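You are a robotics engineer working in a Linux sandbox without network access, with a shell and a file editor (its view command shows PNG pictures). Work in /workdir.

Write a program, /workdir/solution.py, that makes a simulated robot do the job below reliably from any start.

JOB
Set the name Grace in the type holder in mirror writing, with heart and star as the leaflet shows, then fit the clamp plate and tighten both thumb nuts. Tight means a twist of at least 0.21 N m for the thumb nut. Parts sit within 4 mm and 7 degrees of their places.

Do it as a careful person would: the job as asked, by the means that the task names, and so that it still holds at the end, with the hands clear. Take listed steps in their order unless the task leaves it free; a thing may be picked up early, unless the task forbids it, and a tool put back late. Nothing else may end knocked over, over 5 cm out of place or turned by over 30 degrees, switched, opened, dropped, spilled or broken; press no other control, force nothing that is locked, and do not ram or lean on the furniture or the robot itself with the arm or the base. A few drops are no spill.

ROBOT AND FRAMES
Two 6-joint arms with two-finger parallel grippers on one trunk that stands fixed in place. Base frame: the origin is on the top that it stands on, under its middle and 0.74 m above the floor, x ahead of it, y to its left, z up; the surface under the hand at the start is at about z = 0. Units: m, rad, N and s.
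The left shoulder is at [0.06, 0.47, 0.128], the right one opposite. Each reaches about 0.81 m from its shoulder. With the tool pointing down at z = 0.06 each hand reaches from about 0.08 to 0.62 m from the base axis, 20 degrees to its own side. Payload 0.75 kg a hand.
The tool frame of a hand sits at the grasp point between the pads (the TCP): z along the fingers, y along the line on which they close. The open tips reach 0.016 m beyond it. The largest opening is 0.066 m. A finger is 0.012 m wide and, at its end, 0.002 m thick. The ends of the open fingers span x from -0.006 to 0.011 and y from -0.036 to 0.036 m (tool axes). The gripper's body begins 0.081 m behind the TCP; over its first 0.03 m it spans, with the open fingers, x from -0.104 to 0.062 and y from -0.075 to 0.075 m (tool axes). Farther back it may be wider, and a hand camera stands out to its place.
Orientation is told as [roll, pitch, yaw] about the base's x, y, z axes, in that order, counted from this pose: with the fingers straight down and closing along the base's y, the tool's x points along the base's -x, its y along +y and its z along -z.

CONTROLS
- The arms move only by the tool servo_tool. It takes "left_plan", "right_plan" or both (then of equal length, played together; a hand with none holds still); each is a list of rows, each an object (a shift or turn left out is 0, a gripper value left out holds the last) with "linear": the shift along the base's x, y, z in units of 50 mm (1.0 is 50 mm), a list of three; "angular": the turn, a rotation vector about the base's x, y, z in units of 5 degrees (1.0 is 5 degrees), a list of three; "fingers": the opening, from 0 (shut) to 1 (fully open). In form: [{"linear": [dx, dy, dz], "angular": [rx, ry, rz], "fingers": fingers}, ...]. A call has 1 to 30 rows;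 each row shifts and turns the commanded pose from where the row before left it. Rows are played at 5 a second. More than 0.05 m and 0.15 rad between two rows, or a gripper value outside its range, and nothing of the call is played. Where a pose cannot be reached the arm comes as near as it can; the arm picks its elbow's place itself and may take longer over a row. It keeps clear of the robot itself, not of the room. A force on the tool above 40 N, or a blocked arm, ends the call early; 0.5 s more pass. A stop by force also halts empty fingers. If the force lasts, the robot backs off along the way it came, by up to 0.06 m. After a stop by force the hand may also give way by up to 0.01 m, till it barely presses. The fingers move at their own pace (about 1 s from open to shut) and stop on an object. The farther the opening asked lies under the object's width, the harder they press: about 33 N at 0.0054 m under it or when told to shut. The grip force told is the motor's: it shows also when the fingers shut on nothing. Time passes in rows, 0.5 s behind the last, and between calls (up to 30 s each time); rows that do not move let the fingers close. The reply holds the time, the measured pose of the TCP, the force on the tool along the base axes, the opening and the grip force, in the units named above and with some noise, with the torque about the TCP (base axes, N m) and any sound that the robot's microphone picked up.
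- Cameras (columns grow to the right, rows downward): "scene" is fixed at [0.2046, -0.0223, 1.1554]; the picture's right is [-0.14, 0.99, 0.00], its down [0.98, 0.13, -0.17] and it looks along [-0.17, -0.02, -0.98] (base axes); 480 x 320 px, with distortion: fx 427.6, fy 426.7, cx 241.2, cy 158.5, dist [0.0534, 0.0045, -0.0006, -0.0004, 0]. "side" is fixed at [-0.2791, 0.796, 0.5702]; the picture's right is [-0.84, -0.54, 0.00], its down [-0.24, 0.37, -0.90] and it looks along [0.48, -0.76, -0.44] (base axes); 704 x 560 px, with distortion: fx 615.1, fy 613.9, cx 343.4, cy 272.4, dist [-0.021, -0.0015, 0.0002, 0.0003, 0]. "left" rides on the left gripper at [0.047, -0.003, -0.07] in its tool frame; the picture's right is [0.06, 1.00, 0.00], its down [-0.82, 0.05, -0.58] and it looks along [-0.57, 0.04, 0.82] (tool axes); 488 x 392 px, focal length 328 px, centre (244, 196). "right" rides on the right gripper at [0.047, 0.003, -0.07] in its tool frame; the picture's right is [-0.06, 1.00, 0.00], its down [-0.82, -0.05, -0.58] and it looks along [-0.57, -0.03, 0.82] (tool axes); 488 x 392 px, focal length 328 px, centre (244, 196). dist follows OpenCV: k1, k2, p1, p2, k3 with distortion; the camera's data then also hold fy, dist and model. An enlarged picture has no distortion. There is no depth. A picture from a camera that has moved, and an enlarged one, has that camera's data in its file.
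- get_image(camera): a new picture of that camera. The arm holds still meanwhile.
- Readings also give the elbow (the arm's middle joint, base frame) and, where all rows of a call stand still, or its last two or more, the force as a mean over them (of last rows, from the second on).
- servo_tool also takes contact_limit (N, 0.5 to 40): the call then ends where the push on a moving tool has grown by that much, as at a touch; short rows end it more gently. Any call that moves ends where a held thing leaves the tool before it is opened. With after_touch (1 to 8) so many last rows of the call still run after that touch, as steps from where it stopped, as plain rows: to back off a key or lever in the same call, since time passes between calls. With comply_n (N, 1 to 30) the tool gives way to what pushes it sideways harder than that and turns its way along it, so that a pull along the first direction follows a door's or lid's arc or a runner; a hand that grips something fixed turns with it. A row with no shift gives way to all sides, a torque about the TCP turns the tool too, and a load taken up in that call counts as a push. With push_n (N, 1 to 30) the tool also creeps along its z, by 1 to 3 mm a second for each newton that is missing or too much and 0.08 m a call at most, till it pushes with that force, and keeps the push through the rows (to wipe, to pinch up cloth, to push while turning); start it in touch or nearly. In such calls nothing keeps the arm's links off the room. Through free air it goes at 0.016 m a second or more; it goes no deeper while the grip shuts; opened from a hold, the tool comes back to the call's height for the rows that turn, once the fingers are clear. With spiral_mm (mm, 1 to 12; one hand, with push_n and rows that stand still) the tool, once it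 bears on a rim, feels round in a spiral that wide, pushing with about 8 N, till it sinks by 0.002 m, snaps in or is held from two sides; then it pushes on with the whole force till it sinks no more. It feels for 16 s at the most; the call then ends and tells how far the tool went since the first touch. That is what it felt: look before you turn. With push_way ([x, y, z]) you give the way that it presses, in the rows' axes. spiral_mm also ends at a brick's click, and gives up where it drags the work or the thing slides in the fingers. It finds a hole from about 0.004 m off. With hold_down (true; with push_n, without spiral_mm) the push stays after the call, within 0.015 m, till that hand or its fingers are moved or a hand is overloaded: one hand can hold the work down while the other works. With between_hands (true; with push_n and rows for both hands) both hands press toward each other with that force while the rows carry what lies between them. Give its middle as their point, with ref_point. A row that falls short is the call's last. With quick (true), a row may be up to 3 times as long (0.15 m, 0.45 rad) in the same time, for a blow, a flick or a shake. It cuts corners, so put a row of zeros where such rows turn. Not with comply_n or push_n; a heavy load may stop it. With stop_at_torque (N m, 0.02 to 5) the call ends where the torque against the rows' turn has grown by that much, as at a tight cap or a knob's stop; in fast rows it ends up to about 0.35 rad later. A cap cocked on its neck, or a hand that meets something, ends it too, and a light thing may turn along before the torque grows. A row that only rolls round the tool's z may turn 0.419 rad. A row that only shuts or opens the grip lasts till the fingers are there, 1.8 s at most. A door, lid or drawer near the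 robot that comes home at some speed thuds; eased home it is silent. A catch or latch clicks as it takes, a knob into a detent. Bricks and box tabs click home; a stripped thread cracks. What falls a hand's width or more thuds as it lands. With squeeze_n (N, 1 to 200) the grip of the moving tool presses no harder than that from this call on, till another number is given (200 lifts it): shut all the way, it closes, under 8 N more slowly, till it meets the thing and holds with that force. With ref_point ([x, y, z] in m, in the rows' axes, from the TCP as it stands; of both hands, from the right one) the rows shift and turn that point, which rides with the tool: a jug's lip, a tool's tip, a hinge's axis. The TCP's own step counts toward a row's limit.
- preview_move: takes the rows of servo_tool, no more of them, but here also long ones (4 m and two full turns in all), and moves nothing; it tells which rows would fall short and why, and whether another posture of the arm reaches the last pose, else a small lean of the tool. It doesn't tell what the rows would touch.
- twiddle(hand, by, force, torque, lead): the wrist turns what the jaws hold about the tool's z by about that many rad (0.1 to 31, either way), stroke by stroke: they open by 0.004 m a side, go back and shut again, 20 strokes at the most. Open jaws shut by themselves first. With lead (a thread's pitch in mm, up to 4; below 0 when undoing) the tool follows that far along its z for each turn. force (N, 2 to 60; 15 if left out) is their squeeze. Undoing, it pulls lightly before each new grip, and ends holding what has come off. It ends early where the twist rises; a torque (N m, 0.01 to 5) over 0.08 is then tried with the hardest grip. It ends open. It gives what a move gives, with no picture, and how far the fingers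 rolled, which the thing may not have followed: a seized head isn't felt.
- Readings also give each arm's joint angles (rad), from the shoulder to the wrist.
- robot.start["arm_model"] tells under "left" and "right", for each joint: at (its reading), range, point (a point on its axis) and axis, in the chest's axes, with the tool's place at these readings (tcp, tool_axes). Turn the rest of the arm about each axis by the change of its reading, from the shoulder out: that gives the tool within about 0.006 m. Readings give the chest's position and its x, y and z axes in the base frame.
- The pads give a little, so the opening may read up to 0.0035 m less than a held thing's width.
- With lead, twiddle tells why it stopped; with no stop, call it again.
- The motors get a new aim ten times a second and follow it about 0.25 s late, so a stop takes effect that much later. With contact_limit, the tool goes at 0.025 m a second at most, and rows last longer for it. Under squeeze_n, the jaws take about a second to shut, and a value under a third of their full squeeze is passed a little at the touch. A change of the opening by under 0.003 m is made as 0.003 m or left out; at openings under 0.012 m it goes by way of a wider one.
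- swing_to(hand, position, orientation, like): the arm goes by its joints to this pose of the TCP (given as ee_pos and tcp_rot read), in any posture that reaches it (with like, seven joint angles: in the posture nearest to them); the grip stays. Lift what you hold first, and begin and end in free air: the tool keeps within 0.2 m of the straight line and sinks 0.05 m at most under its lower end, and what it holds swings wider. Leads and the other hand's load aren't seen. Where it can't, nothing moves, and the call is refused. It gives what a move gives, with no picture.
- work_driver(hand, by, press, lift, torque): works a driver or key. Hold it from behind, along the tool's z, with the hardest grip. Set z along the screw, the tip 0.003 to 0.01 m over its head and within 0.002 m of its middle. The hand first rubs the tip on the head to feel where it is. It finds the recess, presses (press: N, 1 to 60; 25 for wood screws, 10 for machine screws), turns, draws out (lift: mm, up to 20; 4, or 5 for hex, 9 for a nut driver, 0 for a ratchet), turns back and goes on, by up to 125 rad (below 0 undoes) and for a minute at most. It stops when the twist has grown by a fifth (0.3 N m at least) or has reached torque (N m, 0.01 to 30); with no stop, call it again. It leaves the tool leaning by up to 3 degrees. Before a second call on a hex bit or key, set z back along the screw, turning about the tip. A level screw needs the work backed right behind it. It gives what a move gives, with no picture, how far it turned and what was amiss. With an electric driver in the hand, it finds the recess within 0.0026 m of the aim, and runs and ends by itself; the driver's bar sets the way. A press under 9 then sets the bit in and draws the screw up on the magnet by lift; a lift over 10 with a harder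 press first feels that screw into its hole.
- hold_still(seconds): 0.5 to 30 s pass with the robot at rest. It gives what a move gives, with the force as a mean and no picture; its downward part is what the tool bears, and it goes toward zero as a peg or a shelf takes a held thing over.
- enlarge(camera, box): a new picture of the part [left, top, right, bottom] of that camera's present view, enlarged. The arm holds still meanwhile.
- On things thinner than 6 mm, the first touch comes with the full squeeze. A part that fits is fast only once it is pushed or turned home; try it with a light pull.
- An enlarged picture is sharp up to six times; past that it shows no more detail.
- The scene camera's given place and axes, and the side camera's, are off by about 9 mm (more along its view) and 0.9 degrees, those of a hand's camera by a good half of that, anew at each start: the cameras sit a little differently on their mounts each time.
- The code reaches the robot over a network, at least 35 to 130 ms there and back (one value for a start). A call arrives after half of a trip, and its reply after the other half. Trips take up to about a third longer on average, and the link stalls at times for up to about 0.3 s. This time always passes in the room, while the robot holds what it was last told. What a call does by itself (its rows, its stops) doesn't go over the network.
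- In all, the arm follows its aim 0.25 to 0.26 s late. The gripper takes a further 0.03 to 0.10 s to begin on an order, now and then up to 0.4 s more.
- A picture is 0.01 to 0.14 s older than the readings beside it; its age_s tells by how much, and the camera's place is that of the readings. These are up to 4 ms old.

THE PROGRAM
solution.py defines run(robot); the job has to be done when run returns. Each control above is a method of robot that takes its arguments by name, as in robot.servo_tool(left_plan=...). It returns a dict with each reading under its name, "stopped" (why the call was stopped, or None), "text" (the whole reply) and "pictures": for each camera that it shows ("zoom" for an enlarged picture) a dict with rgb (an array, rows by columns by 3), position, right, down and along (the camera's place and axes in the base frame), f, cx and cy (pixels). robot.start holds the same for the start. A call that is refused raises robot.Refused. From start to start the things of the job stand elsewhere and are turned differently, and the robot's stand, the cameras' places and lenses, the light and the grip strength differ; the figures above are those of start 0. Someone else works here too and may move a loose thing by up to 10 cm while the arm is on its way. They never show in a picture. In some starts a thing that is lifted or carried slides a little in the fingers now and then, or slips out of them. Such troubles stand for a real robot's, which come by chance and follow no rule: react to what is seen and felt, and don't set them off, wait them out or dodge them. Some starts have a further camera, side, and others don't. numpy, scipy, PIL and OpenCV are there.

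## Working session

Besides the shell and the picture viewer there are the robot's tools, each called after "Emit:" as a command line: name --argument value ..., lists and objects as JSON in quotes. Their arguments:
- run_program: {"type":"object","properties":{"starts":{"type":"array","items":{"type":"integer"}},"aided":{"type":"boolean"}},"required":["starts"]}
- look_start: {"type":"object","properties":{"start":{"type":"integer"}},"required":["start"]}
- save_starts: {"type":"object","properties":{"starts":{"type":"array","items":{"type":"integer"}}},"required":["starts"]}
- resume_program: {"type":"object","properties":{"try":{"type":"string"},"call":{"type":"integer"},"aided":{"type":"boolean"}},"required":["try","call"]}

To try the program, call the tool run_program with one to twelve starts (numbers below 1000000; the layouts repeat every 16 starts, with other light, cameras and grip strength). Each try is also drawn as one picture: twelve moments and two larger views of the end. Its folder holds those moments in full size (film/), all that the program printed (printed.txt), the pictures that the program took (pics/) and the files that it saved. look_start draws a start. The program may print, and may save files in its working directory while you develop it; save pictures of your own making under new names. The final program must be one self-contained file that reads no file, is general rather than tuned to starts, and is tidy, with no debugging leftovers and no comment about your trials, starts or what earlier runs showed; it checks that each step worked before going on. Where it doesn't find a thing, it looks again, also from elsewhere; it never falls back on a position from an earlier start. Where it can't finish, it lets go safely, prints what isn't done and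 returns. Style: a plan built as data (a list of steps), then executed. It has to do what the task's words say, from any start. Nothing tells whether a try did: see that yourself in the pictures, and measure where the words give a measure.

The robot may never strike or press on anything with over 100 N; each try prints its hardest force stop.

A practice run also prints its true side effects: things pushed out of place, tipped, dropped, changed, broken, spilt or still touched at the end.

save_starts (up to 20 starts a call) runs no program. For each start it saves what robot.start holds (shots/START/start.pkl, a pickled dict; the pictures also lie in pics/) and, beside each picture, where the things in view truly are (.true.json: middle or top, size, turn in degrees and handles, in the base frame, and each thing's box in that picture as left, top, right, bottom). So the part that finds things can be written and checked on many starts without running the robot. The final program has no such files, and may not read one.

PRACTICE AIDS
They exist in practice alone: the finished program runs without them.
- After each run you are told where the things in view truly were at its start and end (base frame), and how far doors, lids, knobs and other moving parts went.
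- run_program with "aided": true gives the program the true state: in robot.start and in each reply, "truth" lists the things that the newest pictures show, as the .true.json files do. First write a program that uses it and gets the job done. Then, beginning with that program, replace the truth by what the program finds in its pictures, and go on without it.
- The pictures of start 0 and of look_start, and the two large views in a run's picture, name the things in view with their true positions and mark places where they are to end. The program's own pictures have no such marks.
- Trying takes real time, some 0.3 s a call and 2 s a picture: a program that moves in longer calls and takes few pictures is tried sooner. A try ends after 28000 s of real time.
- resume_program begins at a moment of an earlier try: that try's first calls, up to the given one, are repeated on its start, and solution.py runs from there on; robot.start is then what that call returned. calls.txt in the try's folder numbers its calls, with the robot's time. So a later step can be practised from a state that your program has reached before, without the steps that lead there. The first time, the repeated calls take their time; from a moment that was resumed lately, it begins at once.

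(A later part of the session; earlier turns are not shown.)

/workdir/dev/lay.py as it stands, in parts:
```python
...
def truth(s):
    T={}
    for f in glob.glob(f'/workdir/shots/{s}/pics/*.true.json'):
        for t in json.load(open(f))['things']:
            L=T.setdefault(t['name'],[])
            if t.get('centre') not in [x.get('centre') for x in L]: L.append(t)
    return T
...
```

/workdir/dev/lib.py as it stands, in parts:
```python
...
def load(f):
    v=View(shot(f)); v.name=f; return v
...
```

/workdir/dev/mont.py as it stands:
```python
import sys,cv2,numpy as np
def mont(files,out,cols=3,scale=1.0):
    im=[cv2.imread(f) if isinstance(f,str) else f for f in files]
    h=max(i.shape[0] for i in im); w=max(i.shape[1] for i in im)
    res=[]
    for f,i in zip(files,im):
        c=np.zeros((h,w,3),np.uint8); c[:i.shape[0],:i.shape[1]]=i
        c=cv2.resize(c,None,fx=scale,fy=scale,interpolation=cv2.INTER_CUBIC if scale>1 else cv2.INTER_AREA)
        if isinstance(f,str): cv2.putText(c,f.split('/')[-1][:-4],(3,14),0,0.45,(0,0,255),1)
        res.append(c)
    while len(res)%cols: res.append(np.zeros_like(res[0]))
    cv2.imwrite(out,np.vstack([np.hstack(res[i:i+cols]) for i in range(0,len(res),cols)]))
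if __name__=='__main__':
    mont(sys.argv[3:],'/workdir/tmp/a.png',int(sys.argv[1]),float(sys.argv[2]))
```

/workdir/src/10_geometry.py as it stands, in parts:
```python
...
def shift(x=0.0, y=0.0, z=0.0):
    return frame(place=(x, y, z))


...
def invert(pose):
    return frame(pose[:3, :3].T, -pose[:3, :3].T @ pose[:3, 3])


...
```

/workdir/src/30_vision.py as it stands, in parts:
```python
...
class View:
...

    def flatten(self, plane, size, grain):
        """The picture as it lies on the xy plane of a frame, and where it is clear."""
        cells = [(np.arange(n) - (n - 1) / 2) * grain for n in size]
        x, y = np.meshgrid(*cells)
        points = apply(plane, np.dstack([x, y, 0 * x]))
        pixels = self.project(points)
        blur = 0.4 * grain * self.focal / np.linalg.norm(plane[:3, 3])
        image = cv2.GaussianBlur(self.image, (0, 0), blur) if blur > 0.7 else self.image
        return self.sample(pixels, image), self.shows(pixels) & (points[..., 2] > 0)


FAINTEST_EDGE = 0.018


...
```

```bash
cd /workdir && for f in e7 e9 e10 e11 e12 show refit fake lib lay; do echo "#### $f"; cat dev/$f.py; done; python3 dev/lay.py; ls runs
```

```text
#### e7

NAMES={'star type':'star','heart type':'heart',**{f'letter {c.lower()} type':c for c in 'ABCEGKR'}}
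def aided(job):
    w=job.world; T=job.robot.start['truth']; job.obst=[]
    for t in T:
        n=t['name']; c=np.array(t['centre']); yaw=t['yaw']*DEG
        if n in NAMES: w.shapes[NAMES[n]]=TYPES[NAMES[n]]; w.put(NAMES[n],level((*c[:2],CASE_FLOOR),yaw),spread((6,6,.3),(.1,.1,3)))
        if n=='type holder': w.shapes['holder']=HOLDER; w.put('holder',level((c[0],c[1]+.0625,HOLDER_LEVEL),yaw),spread((6,6,.3),(.1,.1,1)))
        if n not in NAMES:
            sz=t['size']; job.obst+=[apply(level(c,yaw),(a*sz[0],b*sz[1],0))[:2] for a in np.linspace(-.5,.5,15) for b in np.linspace(-.5,.5,15)]
    job.obst=np.array(job.obst)
def free_spot(job):
    best=max(((min(np.linalg.norm(job.obst-(x,y),axis=1).min(),np.hypot(x,y)-.1,.06)-.1*abs(y)-.02*x,x,y) for x in np.arange(.1,.4,.005) for y in np.arange(-.1,.1,.005) if np.hypot(x-.06,abs(y)+.47)<REACH-.005))
    return level((*best[1:],0),-90*DEG)
Job.free_spot=free_spot
def run(robot):
    job=Job(robot); aided(job); print(job.left.calibrate(),job.right.calibrate(),job.free_spot()[:2,3]*1e3)
    for name in ROW:
        job.bring_type(name); job.set_type(name); print(name,'time',robot.last['time'],len(robot.log))
    job.park(job.right)
#### e9
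def rel(job,arm,goal): return mmdeg(untwist(invert(job.world.poses['holder']@goal)@arm.pose@arm.hold))
def look(job,arm,marks):
    s=arm.look()
    if arm.load: job.see_load(arm,s)
    return [job.see(arm,s,m) for m in marks]
def steer(self, arm, marks, goal, xyz, rpy):
    for _ in range(4):
        look(self,arm,marks)
        target = self.world.poses['holder' if 'plate' in self.placed and arm.load else marks[0]] @ goal
        if within(untwist(invert(target) @ arm.pose @ arm.hold), xyz, rpy): return
        arm.move(target @ invert(arm.hold), pace=SLOW)
Job.steer=steer
def run(robot):
    job=Job(robot); aided(job); arm=job.right; w=job.world; print(arm.calibrate())
    job.travel(arm, w.poses['holder']@shift(z=.07)@HALF_TURN@DOWN); job.watch(arm,['holder'])
    grasp=DOWN@shift(x=-2*MM,z=-FINGER_TIP-.5*MM)
    job.pick(arm,'plate',grasp,PLATE_SIZE[1],PLATE_HEIGHT,60*MM); print('hold',mmdeg(untwist(grasp@arm.hold)),arm.opening)
    G=HALF_TURN
    job.travel(arm,w.poses['holder']@shift(z=.035)@G@invert(arm.hold))
    job.steer(arm,['holder'],shift(z=.019)@G,(1,1,1.5),.5); print(rel(job,arm,G))
    for z in (12,6,1):
        arm.move(w.poses['holder']@shift(z=z*MM)@G@invert(arm.hold),pace=SLOW/2,touching=True); job.watch(arm,['holder']); print(z,rel(job,arm,G),arm.force)
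    job.release(arm,56*MM,w.poses['holder']@G,spread(.5,.3)); job.watch(arm,['holder','plate']); job.placed.append('plate')
    print('plate',mmdeg(untwist(invert(w.poses['holder']@G)@w.poses['plate'])))
    c=max(job.nuts,key=lambda c:c[1])*(1,1,0)
    w.shapes['nut']=NUT; w.put('nut',level(c,90*DEG),spread((6,6,.3),(.1,.1,8)))
    grasp=DOWN@shift(x=-.5*MM,z=-FINGER_TIP-3*MM)
    job.pick(arm,'nut',grasp,2*NUT_RADIUS,NUT_HEIGHT,48*MM); print('hold',mmdeg(untwist(grasp@arm.hold)),arm.opening)
    G=shift(-STUD_OFFSET)@HALF_TURN
    job.travel(arm,w.poses['holder']@shift(x=.045,z=.04)@G@invert(arm.hold)); print(look(job,arm,['plate']))
    job.steer(arm,['plate'],shift(z=.019)@G,(.7,.7,1.5),1); print(rel(job,arm,G))
    for z in (14,11):
        arm.move(w.poses['holder']@shift(z=z*MM)@G@invert(arm.hold),pace=SLOW/2,touching=True); look(job,arm,['plate']); print(z,rel(job,arm,G),arm.force)
    print('CALL',len(robot.log))
    for k in range(6):
        r=robot.twiddle(hand='right',by=6.28*(1 if k<2 else 3),force=15,torque=.3,lead=1.0); print(r['text'][:900] if k==0 else r['text'].split('time:')[0],{k:v for k,v in r.items() if k in('time','stopped','right_tcp_rot','right_ft_torque','right_ft_force','right_gripper_width')}); arm.note(r); arm.command=arm.reading
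        look(job,arm,['plate']); print(rel(job,arm,G))
#### e10
def rel(job,arm,goal): return mmdeg(untwist(invert(job.world.poses['holder']@goal)@arm.pose@arm.hold))
def look(job,arm,marks):
    s=arm.look()
    if arm.load: job.see_load(arm,s)
    return [job.see(arm,s,m) for m in marks]
def steer(self, arm, marks, goal, xyz, rpy):
    for _ in range(4):
        look(self,arm,marks)
        target = self.world.poses[marks[0]] @ goal
        if within(untwist(invert(target) @ arm.pose @ arm.hold), xyz, rpy): return
        arm.move(target @ invert(arm.hold), pace=SLOW)
Job.steer=steer
def tr(robot): return [(t['centre'],t['yaw'],t['tilt']) for t in robot.log[-1][2].get('truth',[]) if t['name']=='thumb nut' and t['centre'][0]>.2]
def run(robot):
    job=Job(robot); aided(job); arm=job.right; w=job.world; print(arm.calibrate())
    job.travel(arm, w.poses['holder']@shift(z=.07)@HALF_TURN@DOWN); job.watch(arm,['holder'])
    job.travel(arm, w.poses['holder']@shift(x=.09,z=.07)@spin(Z,90*DEG)@DOWN); job.watch(arm,['holder'])
    c=max(job.nuts,key=lambda c:c[1])*(1,1,0)
    w.shapes['nut']=NUT; w.put('nut',level(c,90*DEG),spread((6,6,.3),(.1,.1,8)))
    grasp=DOWN@shift(x=-.5*MM,z=-FINGER_TIP-3*MM)
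    job.pick(arm,'nut',grasp,2*NUT_RADIUS,NUT_HEIGHT,48*MM); print('hold',mmdeg(untwist(grasp@arm.hold)),arm.opening)
    G=shift(STUD_OFFSET)@HALF_TURN
    job.travel(arm,w.poses['holder']@shift(z=.045)@G@invert(arm.hold))
    job.steer(arm,['holder'],shift(z=.018)@G,(.7,.7,1.5),1); print(rel(job,arm,G))
    for k in range(6):
        arm.move(w.poses['holder']@shift(z=14*MM)@G@invert(arm.hold),pace=SLOW/2,touching=True); look(job,arm,['holder']); r=rel(job,arm,G); print(len(robot.log),'down',r,arm.force,tr(robot))
        if r[2]<14.8 or (k>2 and np.hypot(*r[:2])<.6) or k==5: break
        arm.move(w.poses['holder']@shift(z=17.5*MM)@G@invert(arm.hold),pace=SLOW); look(job,arm,['holder']); print('   up',rel(job,arm,G))
    for a in range(30,181,30):
        T=G@spin(Z,-a*DEG)
        arm.move(w.poses['holder']@shift(z=13.5*MM)@T@invert(arm.hold),pace=SLOW,touching=True); s=look(job,arm,['holder']); print(len(robot.log),'turn',a,s,rel(job,arm,T),arm.force,tr(robot))
    arm.move(w.poses['holder']@shift(z=20*MM)@T@invert(arm.hold),pace=SLOW,touching=True); s=look(job,arm,['holder']); print(len(robot.log),'pull',s,rel(job,arm,T),arm.force,tr(robot))
#### e11
def preview(arm,poses):
    rows=[];cur=arm.command
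    for p in arm.path(poses,.08):
        st=gap(cur,p); rows.append(row_of(st)); cur=p
    k=math.ceil(len(rows)/30); cur=arm.command; P=arm.path(poses,.08); P=P[::-1][::k][::-1]; rows=[]
    for p in P: rows.append(row_of(gap(cur,p))); cur=p
    try: t=arm.robot.preview_move(right_plan=rows)['text']
    except Exception as e: t=str(e)
    return 'ok' if t=='every row is in reach' else '%d:'%len(rows)+t
def run(robot):
    job=Job(robot); out=[]
    for arm,b in ((job.left,45),(job.right,-45)):
        p=arm.polar(arm.pose); z=max(p[2],.2)
        arm.move(arm.from_polar(np.r_[.22,p[1],z,p[3:]]),arm.from_polar(np.array([.22,b*DEG,.2,0,0,0])))
    print([a.calibrate() for a in (job.left,job.right)])
    s=robot.get_image(camera='scene'); T=s.get('truth',[]); h,w=s['pictures']['scene']['rgb'].shape[:2]
    for j in range(6):
        for i in range(6): robot.enlarge(camera='scene',box=[i*w//6,round(j*h/6),(i+1)*w//6,round((j+1)*h/6)])
    arm=job.right; arm.move(arm.from_polar(np.array([.25,60*DEG,.15,0,0,0])))
    for t in T:
        c=np.array(t['centre'])
        if t['name']=='thumb nut':
            for yaw in (90,0):
                g=level((*c[:2],.02),yaw*DEG)@DOWN; out.append(('nut',round(arm.polar(g)[0],3),yaw,preview(arm,[shift(z=.08)@g,g])))
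    H=[np.array(t['centre'])+(0,.0625,0) for t in T if t['name']=='type holder'] or [np.array([.1,-.1,0])]
    for d in (.0975,-.0975):
        g=[level((H[0][0],H[0][1]+d,.05),y*DEG)@DOWN for y in (90,0,-90)]; out.append(('stud',d,preview(arm,[shift(z=.05)@g[0]]+g)))
    LOG.notes.append(dict(kind='preview',out=out,truth=T))
    print([o[:-1]+(o[-1][:230],) for o in out if o[-1]!='ok'])
#### e12
def preview(arm,poses):
    rows=[];cur=arm.command
    for p in arm.path(poses,.08):
        st=gap(cur,p); rows.append(row_of(st)); cur=p
    k=math.ceil(len(rows)/30); cur=arm.command; P=arm.path(poses,.08); P=P[::-1][::k][::-1]; rows=[]
    for p in P: rows.append(row_of(gap(cur,p))); cur=p
    try: t=arm.robot.preview_move(right_plan=rows)['text']
    except Exception as e: t=str(e)
    return 'ok' if t=='every row is in reach' else '%d:'%len(rows)+t
def run(robot):
    job=Job(robot); arm=job.right
    p=arm.polar(arm.pose); arm.move(arm.from_polar(np.r_[.25,p[1],max(p[2],.2),p[3:]]),arm.from_polar(np.array([.25,56*DEG,.15,0,0,0])))
    for b in (56,7):
      for psi in (0,30,60,90,130,170):
        line=[]
        for r in (.105,.125,.15,.17):
            t=''
            for lean in (0,10,20,30,40):
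                g=level(arm.shoulder,b*DEG)@shift(r,0,.019)@spin(Y,-lean*DEG*-1)@spin(Z,psi*DEG)@DOWN
                t+='+' if preview(arm,[g@shift(z=-.08),g])=='ok' else '-'
            line.append(t)
        print(b,psi,*line)
#### show
# python3 dev/show.py RUN [first last [scale cols]] : list fits; overlay pictures
from lib import *
def getshape(n): return TYPES[n] if n in TYPES else globals()[n]
def loadrun(d):
    L,N=pickle.load(open(d+'/log.pkl','rb')); F=[f for f in sorted(glob.glob(d+'/pics/*.png'),key=lambda f:int(os.path.basename(f).split('_')[0])) if not os.path.basename(f).startswith('000')]
    I=[i for i,l in enumerate(L) if l[0] in('get_image','enlarge') and 'refused' not in l[2]]
    return L,[n for n in N if isinstance(n,dict) and n['kind']=='fit'],dict(zip(I,F[-len(I):]))
if __name__=='__main__':
    d=glob.glob('runs/'+sys.argv[1]+'*')[0]; L,N,P=loadrun(d); a,b=(int(sys.argv[2]),int(sys.argv[3])) if len(sys.argv)>3 else (0,9999)
    sc=float(sys.argv[4]) if len(sys.argv)>4 else 1; cols=int(sys.argv[5]) if len(sys.argv)>5 else 4; ims=[]
    for i in sorted(P):
        if not a<=i<=b: continue
        v=load(P[i]); ns=[n for n in N if n['call']==i]
        if ns: v.clear=cv2.imdecode(ns[0]['clear'],0)
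        im=cv2.resize(np.ascontiguousarray(v.rgb[:,:,::-1]),None,fx=sc,fy=sc,interpolation=cv2.INTER_CUBIC)
        for k,n in enumerate(ns):
            f=Fit(*n['fit']); print(i,n['shape'],round(f.share,2),f.count,mmdeg(untwist(invert(n['guess'])@f.pose)),'sig',mmdeg(np.sqrt(np.diag(n['doubt']))).round(1),round(n['cpu'],1))
            _,px,_=v.trace(getshape(n['shape']),f.pose,[(getshape(s),p) for s,p in n['screens']])
            for u in px: cv2.circle(im,tuple(np.round(((u+.5)*sc-.5)*16).astype(int)),10,[(0,0,255),(0,255,0),(255,0,255),(255,255,0)][k%4],-1,cv2.LINE_AA,4)
        cv2.putText(im,'%d '%i+' '.join('%s %.2f'%(n['shape'],n['fit'][1]) for n in ns[:5]),(3,im.shape[0]-6),0,.45,(0,255,255),1); ims.append(im)
    if ims: mont(ims[:16],'tmp/a.png',cols,1)
#### refit
# python3 dev/refit.py RUN SHAPE : repeat the logged fits with the present models
from lib import *
from show import loadrun,getshape
L,N,P=loadrun(glob.glob('runs/'+sys.argv[1]+'*')[0])
for n in N:
    if n['shape']!=sys.argv[2]: continue
    v=load(P[n['call']]); v.clear=cv2.imdecode(n['clear'],0)
    f=locate(getshape(n['shape']),v,n['guess'],n['doubt'],[(getshape(s),p) for s,p in n['screens']]); print(n['call'],round(n['fit'][1],2),round(f.share,2),f.count,mmdeg(untwist(invert(n['fit'][0])@f.pose)))
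#### fake
# kinematic smoke test: python3 dev/fake.py START
import sys,pickle,numpy as np,os,copy
sys.path.insert(0,'/workdir/dev')
import base,kin
from scipy.spatial.transform import Rotation as Rot
class Fake:
    class Refused(Exception): pass
    def __init__(s,n):
        s.start=pickle.load(open(f'/workdir/shots/{n}/start.pkl','rb')); s.r={k:v for k,v in s.start.items() if k!='pictures'}; s.r.update(stopped=None,text='',pictures={})
        s.K={h:kin.Kin(s.start['arm_model'][h]) for h in('left','right')}; s.P={h:base.pose(s.start,h) for h in s.K}; s.P0=dict(s.P)
    def servo_tool(s,**k):
        for h in s.K:
            p,R=s.P[h]; q=np.array(s.r[h+'_joint angles'])
            rows=k.get(h+'_plan',[]); assert len(rows)<=30
            for row in rows:
                d,a=np.array(row.get('linear',[0,0,0]))*.05,np.radians(row.get('angular',[0,0,0]))*5
                assert np.linalg.norm(d)<=.05 and np.linalg.norm(a)<=.15
                p=p+d;R=Rot.from_rotvec(a).as_matrix()@R; q[kin.J]=s.K[h].ik(p,R,q[kin.J])
                if 'fingers' in row: s.r[h+'_gripper_width']=row['fingers']*.066
            s.r['time']+=.2*len(rows); s.P[h]=p,R; s.r[h+'_ee_pos']=list(p); s.r[h+'_tcp_rot']=list(Rot.from_matrix(R@base.R0).as_euler('xyz')); s.r[h+'_joint angles']=list(q)
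        return dict(s.r)
    def hold_still(s,**k): return dict(s.r)
    twiddle=preview_move=hold_still
    def get_image(s,camera):
        p=dict(s.start['pictures'][camera])
        if camera in s.K:
            (a,A),(b,B)=s.P0[camera],s.P[camera]; D=B@A.T; p['position']=list(b+D@(p['position']-a))
            for k in('right','down','along'): p[k]=list(D@p[k])
        return {'pictures':{camera:p}}
    def enlarge(s,camera,box): return {'pictures':{'zoom':s.get_image(camera)['pictures'][camera]}}
if __name__=='__main__':
    os.chdir('/tmp'); g={}; exec(compile(open('/workdir/solution.py').read(),'solution.py','exec'),g); g['run'](Fake(int(sys.argv[1])))
#### lib
import sys,os,glob,json,pickle,time
sys.path.insert(0,'/workdir/dev')
for _f in sorted(glob.glob('/workdir/src/*.py')): exec(compile(open(_f).read(),_f,'exec'))
from mont import mont
np.set_printoptions(precision=2,suppress=True,linewidth=200)
def shot(f):
    j=json.load(open(f[:-4]+'.json')); j['rgb']=np.ascontiguousarray(cv2.imread(f)[:,:,::-1]); return j
def load(f):
    v=View(shot(f)); v.name=f; return v
def draw(v,items,scale=1,text='',screens=()):
    im=cv2.resize(np.ascontiguousarray(v.rgb[:,:,::-1]),None,fx=scale,fy=scale,interpolation=cv2.INTER_CUBIC)
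    for k,(sh,pose) in enumerate(items):
        _,px,n=v.trace(sh,pose,screens)
        for u in px: cv2.circle(im,tuple(np.round(((u+.5)*scale-.5)*16).astype(int)),11,[(0,0,255),(0,255,0),(255,0,255),(255,255,0)][k%4],-1,cv2.LINE_AA,4)
    cv2.putText(im,text,(3,im.shape[0]-6),0,.45,(0,255,255),1); return im
def mmdeg(v): return np.r_[v[:3]*1e3,np.degrees(v[3:])]
#### lay
import json,glob,sys
def truth(s):
    T={}
    for f in glob.glob(f'/workdir/shots/{s}/pics/*.true.json'):
        for t in json.load(open(f))['things']:
            L=T.setdefault(t['name'],[])
            if t.get('centre') not in [x.get('centre') for x in L]: L.append(t)
    return T
if __name__=='__main__':
  for s in range(36):
    T=truth(s)
    f=lambda n:' '.join('(%.3f,%.3f,%.3f|%s,%s)'%(*t['centre'],t.get('yaw'),t.get('tilt')) for t in T.get(n,[]))
    g=lambda n:' '.join('(%.3f,%.3f)'%(*t['centre'][:2],) for t in T.get(n,[]))
    print(s,'H',g('type holder'),'C',g('type case'),[t['yaw'] for t in T.get('type case',[])],'P',f('clamp plate'),'R',g('plate rest'),[t['yaw'] for t in T.get('plate rest',[])],'N',g('thumb nut'),'L',g('leaflet'))
  print(T.keys())
0 H  C (0.117,0.207) [-64.0] P (-0.099,-0.104,0.003|4.0,0) R (0.210,-0.270) [-90.0] N (0.219,0.017) (-0.035,-0.212) L (0.361,-0.172)
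1 H (0.300,-0.263) C (0.293,0.090) [-94.0] P (0.430,-0.334,0.016|63.0,0) R (0.432,-0.247) [-97.0] N (0.209,-0.381) (0.137,-0.309) L (0.632,-0.190)
2 H (0.300,-0.163) C (0.199,0.176) [-66.0] P (0.436,-0.331,0.011|-69.0,25) R (0.409,-0.288) [-78.0] N (0.225,-0.171) (0.390,-0.143) L (0.628,-0.167)
3 H (0.250,-0.213) C (0.250,0.135) [-118.0] P (0.339,-0.271,0.017|-101.0,0) R (0.339,-0.271) [-101.0] N (0.131,-0.365) (0.423,-0.184) L (0.569,-0.225)
4 H (0.250,-0.213) C (0.181,0.154) [-83.0] P (0.327,-0.387,0.011|-89.0,25) R (0.360,-0.320) [-90.0] N (0.176,-0.331) (0.374,-0.129) L (0.579,-0.151)
5 H (0.150,-0.213) C (0.220,0.126) [-103.0] P (0.291,-0.335,0.016|-76.0,0) R (0.302,-0.249) [-87.0] N (0.038,-0.320) (0.231,-0.166) L (0.474,-0.148)
6 H (0.250,-0.213) C (0.281,0.114) [-111.0] P (0.354,-0.367,0.016|103.0,17) R (0.333,-0.337) [-97.0] N (0.086,-0.197) (0.424,-0.107) L (0.566,-0.262)
7 H (0.300,-0.263) C (0.275,0.121) [-104.0] P (0.379,-0.292,0.011|87.0,25) R (0.410,-0.370) [-90.0] N (0.203,-0.265) (0.123,-0.281) L (0.592,-0.203)
8 H (0.200,-0.263) C (0.303,0.075) [-86.0] P (0.295,-0.481,0.016|-99.0,0) R (0.291,-0.386) [-86.0] N (0.285,-0.187) (0.085,-0.224) L (0.515,-0.171)
9 H (0.300,-0.263) C (0.218,0.115) [-54.0] P (0.405,-0.259,0.011|-97.0,25) R (0.383,-0.300) [-92.0] N (0.188,-0.453) (0.203,-0.348) L (0.619,-0.259)
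10 H (0.300,-0.263) C (0.227,0.113) [-61.0] P (0.410,-0.135,0.003|-85.0,0) R (0.410,-0.370) [-90.0] N (0.148,-0.370) (0.485,-0.223) L (0.641,-0.137)
11 H (0.300,-0.263) C (0.304,0.061) [-74.0] P (0.431,-0.305,0.011|-96.0,25) R (0.410,-0.431) [-79.0] N (0.157,-0.206) (0.385,-0.109) L (0.641,-0.137)
12 H (0.200,-0.263) C (0.225,0.123) [-112.0] P (0.349,-0.218,0.012|80.0,5) R (0.310,-0.370) [-90.0] N (0.103,-0.179) (0.263,-0.166) L (0.544,-0.234)
13 H (0.300,-0.263) C (0.250,0.071) [-59.0] P (0.433,-0.333,0.016|76.0,0) R (0.454,-0.314) [-91.0] N (0.207,-0.167) (0.204,-0.456) L (0.614,-0.282)
14 H (0.300,-0.263) C (0.228,0.063) [-88.0] P (0.427,-0.072,0.003|95.0,0) R (0.410,-0.370) [-90.0] N (0.122,-0.114) (0.132,-0.359) L (0.627,-0.191)
15 H (0.250,-0.213) C (0.191,0.122) [-54.0] P (0.371,-0.339,0.016|-77.0,6) R (0.380,-0.262) [-97.0] N (0.308,-0.179) (0.168,-0.321) L (0.567,-0.140)
16 H  C (0.117,0.207) [-64.0] P (-0.099,-0.104,0.003|4.0,0) R (0.210,-0.270) [-90.0] N (0.219,0.017) (-0.035,-0.212) L (0.361,-0.172)
17 H (0.300,-0.263) C (0.293,0.090) [-94.0] P (0.430,-0.334,0.016|63.0,0) R (0.432,-0.247) [-97.0] N (0.209,-0.381) (0.137,-0.309) L (0.632,-0.190)
18 H (0.300,-0.163) C (0.199,0.176) [-66.0] P (0.436,-0.331,0.011|-69.0,25) R (0.409,-0.288) [-78.0] N (0.225,-0.171) (0.390,-0.143) L (0.628,-0.167)
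19 H (0.250,-0.213) C (0.250,0.135) [-118.0] P (0.339,-0.271,0.017|-101.0,0) R (0.339,-0.271) [-101.0] N (0.131,-0.365) (0.423,-0.184) L (0.569,-0.225)
20 H (0.250,-0.213) C (0.181,0.154) [-83.0] P (0.327,-0.387,0.011|-89.0,25) R (0.360,-0.320) [-90.0] N (0.176,-0.331) (0.374,-0.129) L (0.579,-0.151)
21 H (0.150,-0.213) C (0.220,0.126) [-103.0] P (0.291,-0.335,0.016|-76.0,0) R (0.302,-0.249) [-87.0] N (0.038,-0.320) (0.231,-0.166) L (0.474,-0.148)
22 H (0.250,-0.213) C (0.281,0.114) [-111.0] P (0.354,-0.367,0.016|103.0,17) R (0.333,-0.337) [-97.0] N (0.086,-0.197) (0.424,-0.107) L (0.566,-0.262)
23 H (0.300,-0.263) C (0.275,0.121) [-104.0] P (0.379,-0.292,0.011|87.0,25) R (0.410,-0.370) [-90.0] N (0.203,-0.265) (0.123,-0.281) L (0.592,-0.203)
24 H (0.200,-0.263) C (0.303,0.075) [-86.0] P (0.295,-0.481,0.016|-99.0,0) R (0.291,-0.386) [-86.0] N (0.285,-0.187) (0.085,-0.224) L (0.515,-0.171)
25 H (0.300,-0.263) C (0.218,0.115) [-54.0] P (0.405,-0.259,0.011|-97.0,25) R (0.383,-0.300) [-92.0] N (0.188,-0.453) (0.203,-0.348) L (0.619,-0.259)
26 H (0.300,-0.263) C (0.227,0.113) [-61.0] P (0.410,-0.135,0.003|-85.0,0) R (0.410,-0.370) [-90.0] N (0.148,-0.370) (0.485,-0.223) L (0.641,-0.137)
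27 H (0.300,-0.263) C (0.304,0.061) [-74.0] P (0.431,-0.305,0.011|-96.0,25) R (0.410,-0.431) [-79.0] N (0.157,-0.206) (0.385,-0.109) L (0.641,-0.137)
28 H (0.200,-0.263) C (0.225,0.123) [-112.0] P (0.349,-0.218,0.012|80.0,5) R (0.310,-0.370) [-90.0] N (0.103,-0.179) (0.263,-0.166) L (0.544,-0.234)
29 H (0.300,-0.263) C (0.250,0.071) [-59.0] P (0.433,-0.333,0.016|76.0,0) R (0.454,-0.314) [-91.0] N (0.207,-0.167) (0.204,-0.456) L (0.614,-0.282)
30 H (0.300,-0.263) C (0.228,0.063) [-88.0] P (0.427,-0.072,0.003|95.0,0) R (0.410,-0.370) [-90.0] N (0.122,-0.114) (0.132,-0.359) L (0.627,-0.191)
31 H (0.250,-0.213) C (0.191,0.122) [-54.0] P (0.371,-0.339,0.016|-77.0,6) R (0.380,-0.262) [-97.0] N (0.308,-0.179) (0.168,-0.321) L (0.567,-0.140)
32 H  C (0.117,0.207) [-64.0] P (-0.099,-0.104,0.003|4.0,0) R (0.210,-0.270) [-90.0] N (0.219,0.017) (-0.035,-0.212) L (0.361,-0.172)
33 H (0.300,-0.263) C (0.293,0.090) [-94.0] P (0.430,-0.334,0.016|63.0,0) R (0.432,-0.247) [-97.0] N (0.209,-0.381) (0.137,-0.309) L (0.632,-0.190)
34 H (0.300,-0.163) C (0.199,0.176) [-66.0] P (0.436,-0.331,0.011|-69.0,25) R (0.409,-0.288) [-78.0] N (0.225,-0.171) (0.390,-0.143) L (0.628,-0.167)
35 H (0.250,-0.213) C (0.250,0.135) [-118.0] P (0.339,-0.271,0.017|-101.0,0) R (0.339,-0.271) [-101.0] N (0.131,-0.365) (0.423,-0.184) L (0.569,-0.225)
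dict_keys(['star type', 'letter e type', 'letter c type', 'letter a type', 'letter r type', 'letter g type', 'heart type', 'clamp plate', 'thumb nut', 'letter b type', 'type holder', 'type case', 'letter k type', 'plate rest', 'leaflet'])
002_start1
003_start1
004_start1
005_start14
006_start14
007_start14
007_start3
009_start14
010_start14
010_start3
011_start14
011_start3
012_start3
013_start14
014_start14
015_start14
016_start14
017_start14
018_start14
019_start14
020_start14
021_start14
022_start16
022_start19
022_start21
022_start25
023_start19
```

```bash
cd /workdir && cat shots/3/pics/*scene*.true.json | python3 -c "
import json,sys
d=json.load(sys.stdin)
for t in (d if isinstance(d,list) else d['things']): print(t)
"; ls shots/3/pics; python3 dev/mont.py 4 1 $(for i in $(seq 0 15); do ls shots/$i/pics/*scene.png; done)
```

```text
{'name': 'star type', 'centre': [0.178, 0.11, 0.017], 'size': [0.02, 0.026, 0.023], 'yaw': -118.0, 'tilt': 0, 'foot_top_z': [0.005, 0.028], 'box': [193, 186, 202, 196]}
{'name': 'letter e type', 'centre': [0.275, 0.184, 0.017], 'size': [0.015, 0.026, 0.023], 'yaw': -121.0, 'tilt': 0, 'foot_top_z': [0.005, 0.028], 'box': [164, 164, 171, 174]}
{'name': 'letter c type', 'centre': [0.27, 0.062, 0.017], 'size': [0.017, 0.026, 0.023], 'yaw': -118.0, 'tilt': 0, 'foot_top_z': [0.005, 0.028], 'box': [202, 156, 209, 166]}
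{'name': 'letter a type', 'centre': [0.321, 0.159, 0.017], 'size': [0.019, 0.026, 0.023], 'yaw': -121.0, 'tilt': 0, 'foot_top_z': [0.005, 0.028], 'box': [168, 150, 176, 159]}
{'name': 'letter r type', 'centre': [0.229, 0.208, 0.017], 'size': [0.017, 0.026, 0.023], 'yaw': -121.0, 'tilt': 0, 'foot_top_z': [0.005, 0.028], 'box': [159, 180, 167, 189]}
{'name': 'letter g type', 'centre': [0.25, 0.135, 0.017], 'size': [0.018, 0.026, 0.023], 'yaw': -115.0, 'tilt': 0, 'foot_top_z': [0.005, 0.028], 'box': [180, 167, 189, 177]}
{'name': 'heart type', 'centre': [0.204, 0.159, 0.017], 'size': [0.02, 0.026, 0.023], 'yaw': -115.0, 'tilt': 0, 'foot_top_z': [0.005, 0.028], 'box': [176, 183, 184, 192]}
{'name': 'clamp plate', 'centre': [0.339, -0.271, 0.017], 'size': [0.231, 0.044, 0.005], 'yaw': -101.0, 'tilt': 0, 'foot_top_z': [0.014, 0.019], 'box': [261, 107, 333, 125]}
{'name': 'thumb nut', 'centre': [0.131, -0.365, 0.008], 'size': [0.028, 0.028, 0.016], 'yaw': 163.0, 'tilt': 0, 'foot_top_z': [0.0, 0.016], 'box': [341, 161, 351, 170]}
{'name': 'thumb nut', 'centre': [0.423, -0.184, 0.008], 'size': [0.028, 0.028, 0.016], 'yaw': 30.0, 'tilt': 0, 'foot_top_z': [0.0, 0.016], 'box': [261, 99, 269, 107]}
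{'name': 'letter b type', 'centre': [0.296, 0.111, 0.017], 'size': [0.016, 0.026, 0.023], 'yaw': -115.0, 'tilt': 0, 'foot_top_z': [0.005, 0.028], 'box': [185, 153, 192, 163]}
{'name': 'type case', 'centre': [0.25, 0.135, 0.004], 'size': [0.19, 0.17, 0.008], 'yaw': -118.0, 'tilt': 0, 'foot_top_z': [0.0, 0.008], 'box': [149, 144, 219, 205]}
{'name': 'letter k type', 'centre': [0.224, 0.086, 0.017], 'size': [0.019, 0.026, 0.023], 'yaw': -118.0, 'tilt': 0, 'foot_top_z': [0.005, 0.028], 'box': [197, 171, 206, 181]}
{'name': 'type holder', 'centre': [0.25, -0.213, 0.024], 'size': [0.356, 0.048, 0.036], 'yaw': -90.0, 'tilt': 0, 'foot_top_z': [0.006, 0.042], 'box': [234, 128, 342, 166]}
{'name': 'plate rest', 'centre': [0.339, -0.271, 0.007], 'size': [0.192, 0.06, 0.014], 'yaw': -101.0, 'tilt': 0, 'foot_top_z': [0.0, 0.014], 'box': [267, 107, 326, 129]}
{'name': 'leaflet', 'centre': [0.569, -0.225, 0.133], 'size': [0.42, 0.193, 0.265], 'yaw': -90.0, 'tilt': 0, 'foot_top_z': [0.0, 0.265], 'box': [194, -5, 329, 103]}
000_left.json
000_left.png
000_left.true.json
000_right.json
000_right.png
000_right.true.json
000_scene.json
000_scene.png
000_scene.true.json
000_side.json
000_side.png
000_side.true.json
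```

View /workdir/tmp/a.png

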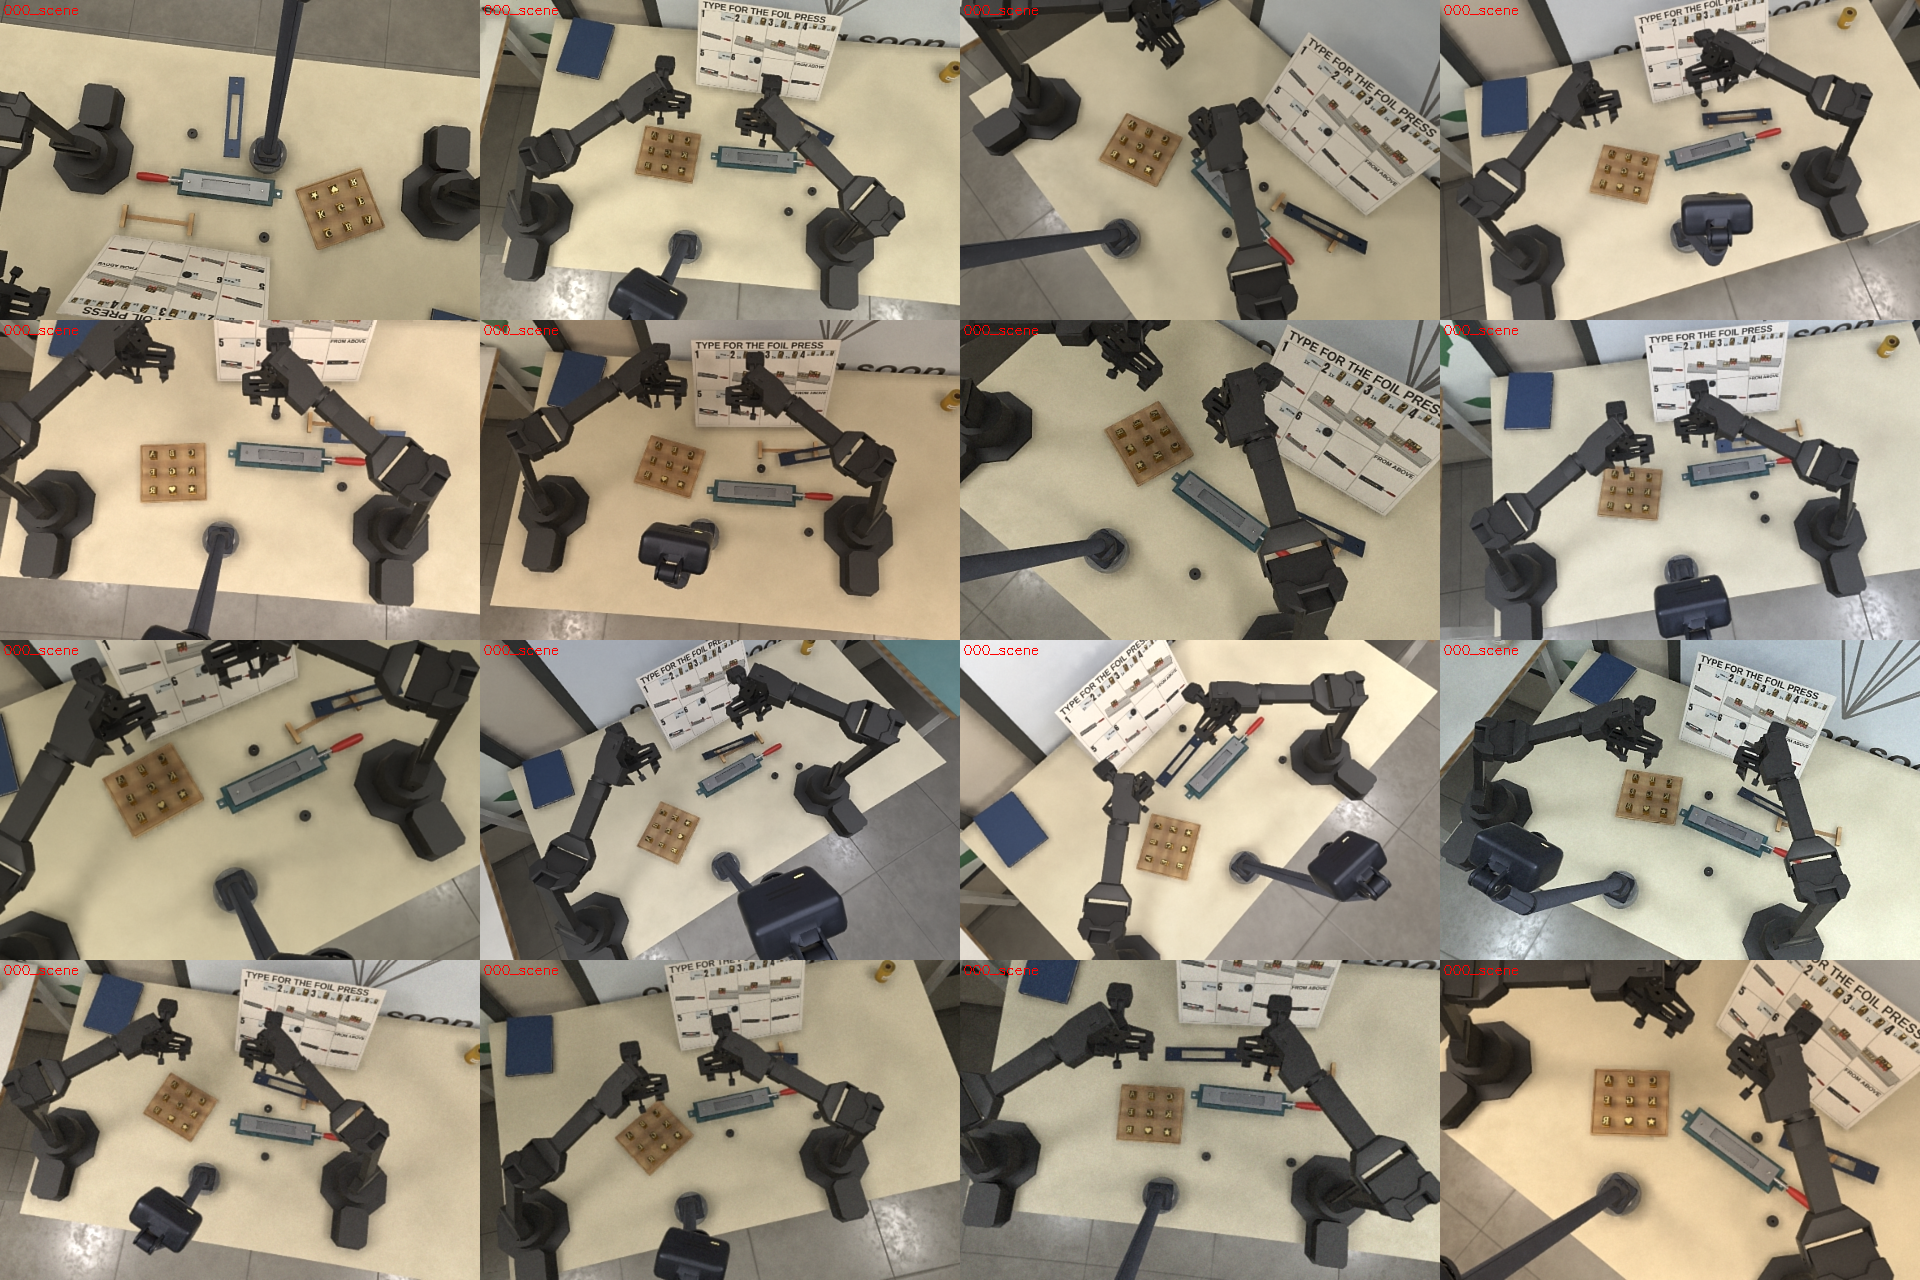

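```bash
cd /workdir && cat > dev/s0.py <<'E'
from lib import *
from lay import truth
ims=[]
for s in (16,19,21,25):
    F=sorted(glob.glob(f'runs/022_start{s}/pics/*zoom*.png')); V=[load(f) for f in F]
    c=truth(s)['type case'][0]['centre']
    acc=np.zeros((480,480,3),np.float32); 
    for v in V:
        im,cl=v.flatten(invert(v.told)@shift(c[0],c[1],.028),(480,480),.55e-3); acc[cl]=im[cl]
    ims.append(acc[::-1,:,::-1].astype(np.uint8)); print(s,V[0].focal,V[0].told[:3,3])
mont(ims,'tmp/a.png',4,1)
E
python3 dev/s0.py; ls runs/022_start19/pics | head -20; python3 - <<'E'
import json,glob
for s in range(36):
    j=json.load(open(f'/workdir/shots/{s}/pics/000_scene.json')); print(s,[round(x,2) for x in j['position']],round(j['f']),round(j['position'][2]/j['f']*1000,1),end=' | ')
E
```

```text
16 1763.8 [-0.07 -0.05  1.17]
19 2477.4 [ 0.02 -0.21  1.02]
21 2356.3 [-0.08 -0.17  0.97]
25 1610.7 [0.03 0.03 1.03]
000_left.json
000_left.png
000_right.json
000_right.png
000_scene.json
000_scene.png
000_side.json
000_side.png
004_left.json
004_left.png
005_right.json
005_right.png
007_scene.json
007_scene.png
008_zoom.json
008_zoom.png
009_zoom.json
009_zoom.png
010_zoom.json
010_zoom.png
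0 [0.2, -0.02, 1.16] 428 2.7 | 1 [-0.07, -0.12, 1.34] 428 3.1 | 2 [0.05, -0.24, 1.03] 378 2.7 | 3 [-0.26, 0.07, 1.3] 428 3.0 | 4 [0.03, -0.05, 1.06] 368 2.9 | 5 [-0.2, -0.07, 1.3] 428 3.0 | 6 [0.01, -0.29, 0.99] 404 2.4 | 7 [-0.13, 0.02, 1.3] 428 3.0 | 8 [-0.03, 0.0, 1.01] 428 2.4 | 9 [-0.05, 0.04, 1.01] 274 3.7 | 10 [-0.0, 0.2, 1.31] 406 3.2 | 11 [-0.17, -0.28, 1.25] 428 2.9 | 12 [-0.1, -0.13, 1.35] 428 3.1 | 13 [-0.11, -0.07, 1.35] 428 3.1 | 14 [0.1, -0.11, 1.02] 346 2.9 | 15 [0.06, -0.14, 1.03] 419 2.5 | 16 [-0.07, -0.05, 1.17] 290 4.1 | 17 [0.09, -0.02, 1.01] 302 3.3 | 18 [-0.22, -0.05, 1.33] 428 3.1 | 19 [0.02, -0.21, 1.02] 409 2.5 | 20 [0.05, -0.14, 1.07] 415 2.6 | 21 [-0.08, -0.17, 0.97] 389 2.5 | 22 [-0.01, -0.08, 0.99] 407 2.4 | 23 [-0.04, -0.24, 1.33] 428 3.1 | 24 [0.01, -0.3, 1.05] 421 2.5 | 25 [0.03, 0.03, 1.03] 264 3.9 | 26 [0.08, 0.06, 0.99] 265 3.8 | 27 [-0.04, -0.11, 0.93] 401 2.3 | 28 [-0.13, 0.05, 1.36] 428 3.2 | 29 [0.02, -0.18, 1.02] 415 2.5 | 30 [-0.05, -0.04, 1.34] 422 3.2 | 31 [0.03, -0.15, 1.03] 424 2.4 | 32 [-0.26, 0.0, 1.13] 401 2.8 | 33 [0.09, -0.25, 1.01] 417 2.4 | 34 [0.07, -0.26, 1.03] 379 2.7 | 35 [0.01, -0.2, 1.02] 412 2.5 | 
```

View /workdir/tmp/a.png

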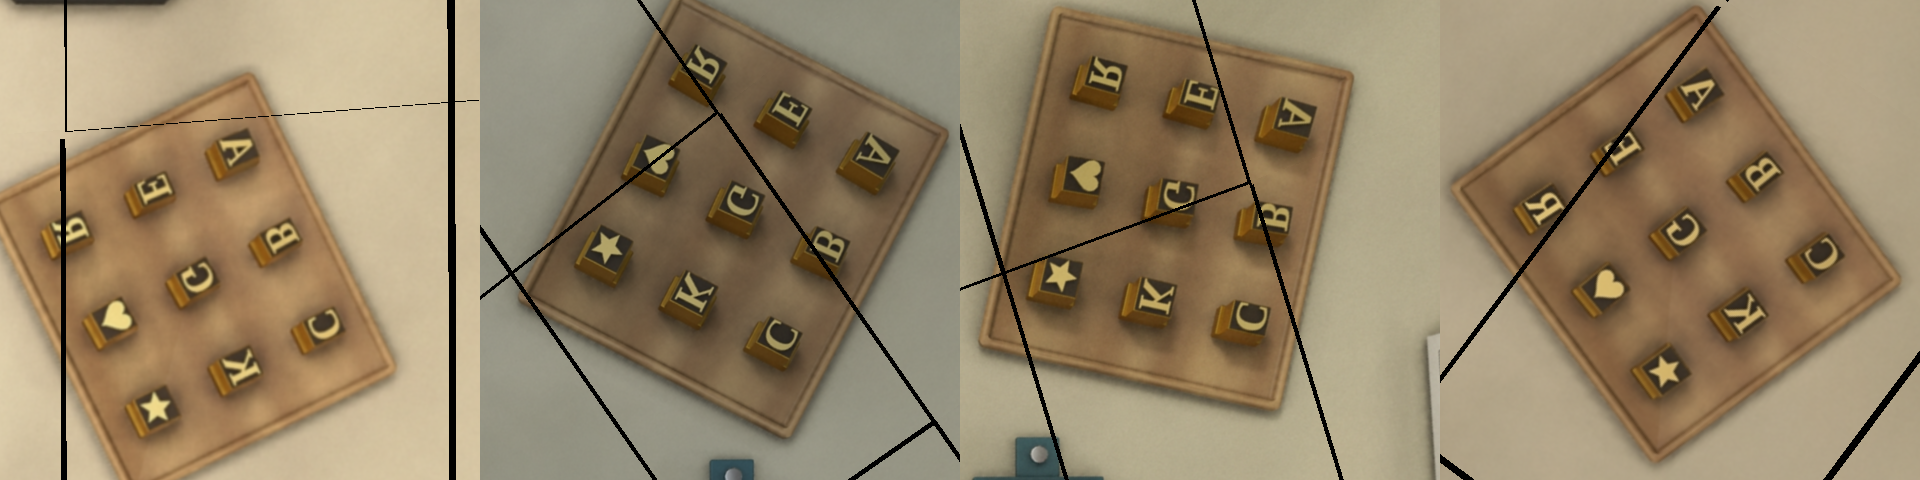

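```bash
cd /workdir && python3 - <<'E'
import re
p='src/30_vision.py'; s=open(p).read()
old=s[s.index('    def flatten('):s.index('FAINTEST_EDGE =')]
new='''    def flatten(self, plane, size, grain):
        """The picture as it lies on the xy plane of a frame, and where it is clear."""
        corner = plane @ shift(*(1 - np.array(size)) / 2 * grain)
        rays = np.c_[corner[:3, :2] * grain, corner[:3, 3]]
        onto = np.r_[self.focal * rays[:2] + np.outer(self.centre, rays[2]), rays[2:]]
        ahead = np.add.outer(rays[2, 1] * np.arange(size[1]), rays[2, 0] * np.arange(size[0])) > -rays[2, 2]
        blur = 0.4 * grain * self.focal / np.linalg.norm(plane[:3, 3])
        image = cv2.GaussianBlur(self.image, (0, 0), blur) if blur > 0.7 else self.image
        return (cv2.warpPerspective(image, onto, size, flags=cv2.WARP_INVERSE_MAP | cv2.INTER_LINEAR),
                (cv2.warpPerspective(self.clear, onto, size, flags=cv2.WARP_INVERSE_MAP) > 0) & ahead)


'''
open(p,'w').write(s.replace(old,new))
E
cat > dev/s1.py <<'E'
from lib import *
from lay import truth
ims=[]
S=[int(a) for a in sys.argv[1:]]
for s in S:
    v=load(f'shots/{s}/pics/000_scene.png')
    im,cl=v.flatten(invert(v.told)@shift(.2,0,.02),(300,480),3e-3)
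    g=im.sum(2); m=cl&(g>np.percentile(g[cl],50)); m[:,:70]=0; m[:,230:]=0; t=np.median(im[m],0)
    n=np.log((im+8)/(t+8)); o=np.dstack([(n[...,0]-n[...,1])*600+128,(n[...,2]-n[...,1])*600+128,n.mean(2)*150+200]).clip(0,255).astype(np.uint8)
    ims+= [np.ascontiguousarray(np.rot90(x[:,:,None].repeat(3,2) if x.ndim==2 else x)[:,::-1]) for x in (im[:,:,::-1].astype(np.uint8),o[...,0],o[...,1],o[...,2])]; print(s,t)
mont(ims,'tmp/a.png',4,1)
E
python3 dev/s1.py 0 5 11 9; python3 -c "
import pickle,numpy as np
s=pickle.load(open('/workdir/shots/3/start.pkl','rb')); print(np.round(s['arm_model']['right']['range'],2))
for n in range(16):
    s=pickle.load(open(f'/workdir/shots/{n}/start.pkl','rb')); print(n,np.round(s['left_ee_pos'],2),np.round(s['left_tcp_rot'],2),np.round(s['right_ee_pos'],2),np.round(s['right_tcp_rot'],2))
"
```

```text
0 [188.34 175.41 145.92]
5 [183.12 161.41 128.19]
11 [204.58 205.63 183.62]
9 [196.25 187.84 167.96]
[[-3.05  3.05]
 [-1.82  1.22]
 [ 0.    0.  ]
 [ 0.03  3.11]
 [-3.05  3.05]
 [-1.83  2.2 ]
 [-3.05  3.05]]
0 [0.35 0.42 0.27] [ 0.    0.01 -0.  ] [ 0.4  -0.47  0.2 ] [-0.    0.01  0.  ]
1 [0.35 0.08 0.24] [ 0.01  0.01 -0.  ] [ 0.29 -0.2   0.29] [-0.01  0.01  0.  ]
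2 [0.36 0.26 0.22] [0.01 0.01 0.  ] [ 0.29 -0.03  0.22] [-0.01  0.01  0.  ]
3 [0.32 0.16 0.25] [ 0.01  0.01 -0.  ] [ 0.31 -0.16  0.27] [-0.01  0.    0.  ]
4 [0.37 0.19 0.22] [0.01 0.01 0.  ] [ 0.34 -0.11  0.22] [-0.01  0.01  0.  ]
5 [0.33 0.13 0.22] [0.01 0.01 0.  ] [ 0.33 -0.13  0.22] [-0.01  0.01  0.  ]
6 [0.32 0.15 0.22] [0.01 0.01 0.  ] [ 0.34 -0.11  0.22] [-0.01  0.01  0.  ]
7 [0.27 0.1  0.28] [ 0.01  0.   -0.  ] [ 0.33 -0.12  0.22] [-0.01  0.01  0.  ]
8 [0.35 0.07 0.22] [0.01 0.01 0.  ] [ 0.37 -0.2   0.22] [-0.01  0.01  0.  ]
9 [0.34 0.09 0.25] [ 0.01  0.01 -0.  ] [ 0.34 -0.29  0.25] [-0.    0.01  0.  ]
10 [0.34 0.11 0.22] [ 0.01  0.   -0.  ] [ 0.3  -0.19  0.27] [-0.01  0.    0.  ]
11 [0.28 0.08 0.28] [ 0.01  0.01 -0.  ] [ 0.38 -0.24  0.22] [-0.01  0.01  0.  ]
12 [0.32 0.15 0.22] [0.01 0.01 0.  ] [ 0.33 -0.13  0.22] [-0.01  0.01  0.  ]
13 [0.28 0.06 0.27] [ 0.01  0.01 -0.  ] [ 0.3  -0.18  0.28] [-0.01  0.    0.  ]
14 [0.34 0.1  0.22] [0.01 0.01 0.  ] [ 0.35 -0.23  0.22] [-0.    0.01  0.  ]
15 [0.33 0.13 0.22] [0.01 0.01 0.  ] [ 0.33 -0.12  0.26] [-0.01  0.01  0.  ]
```

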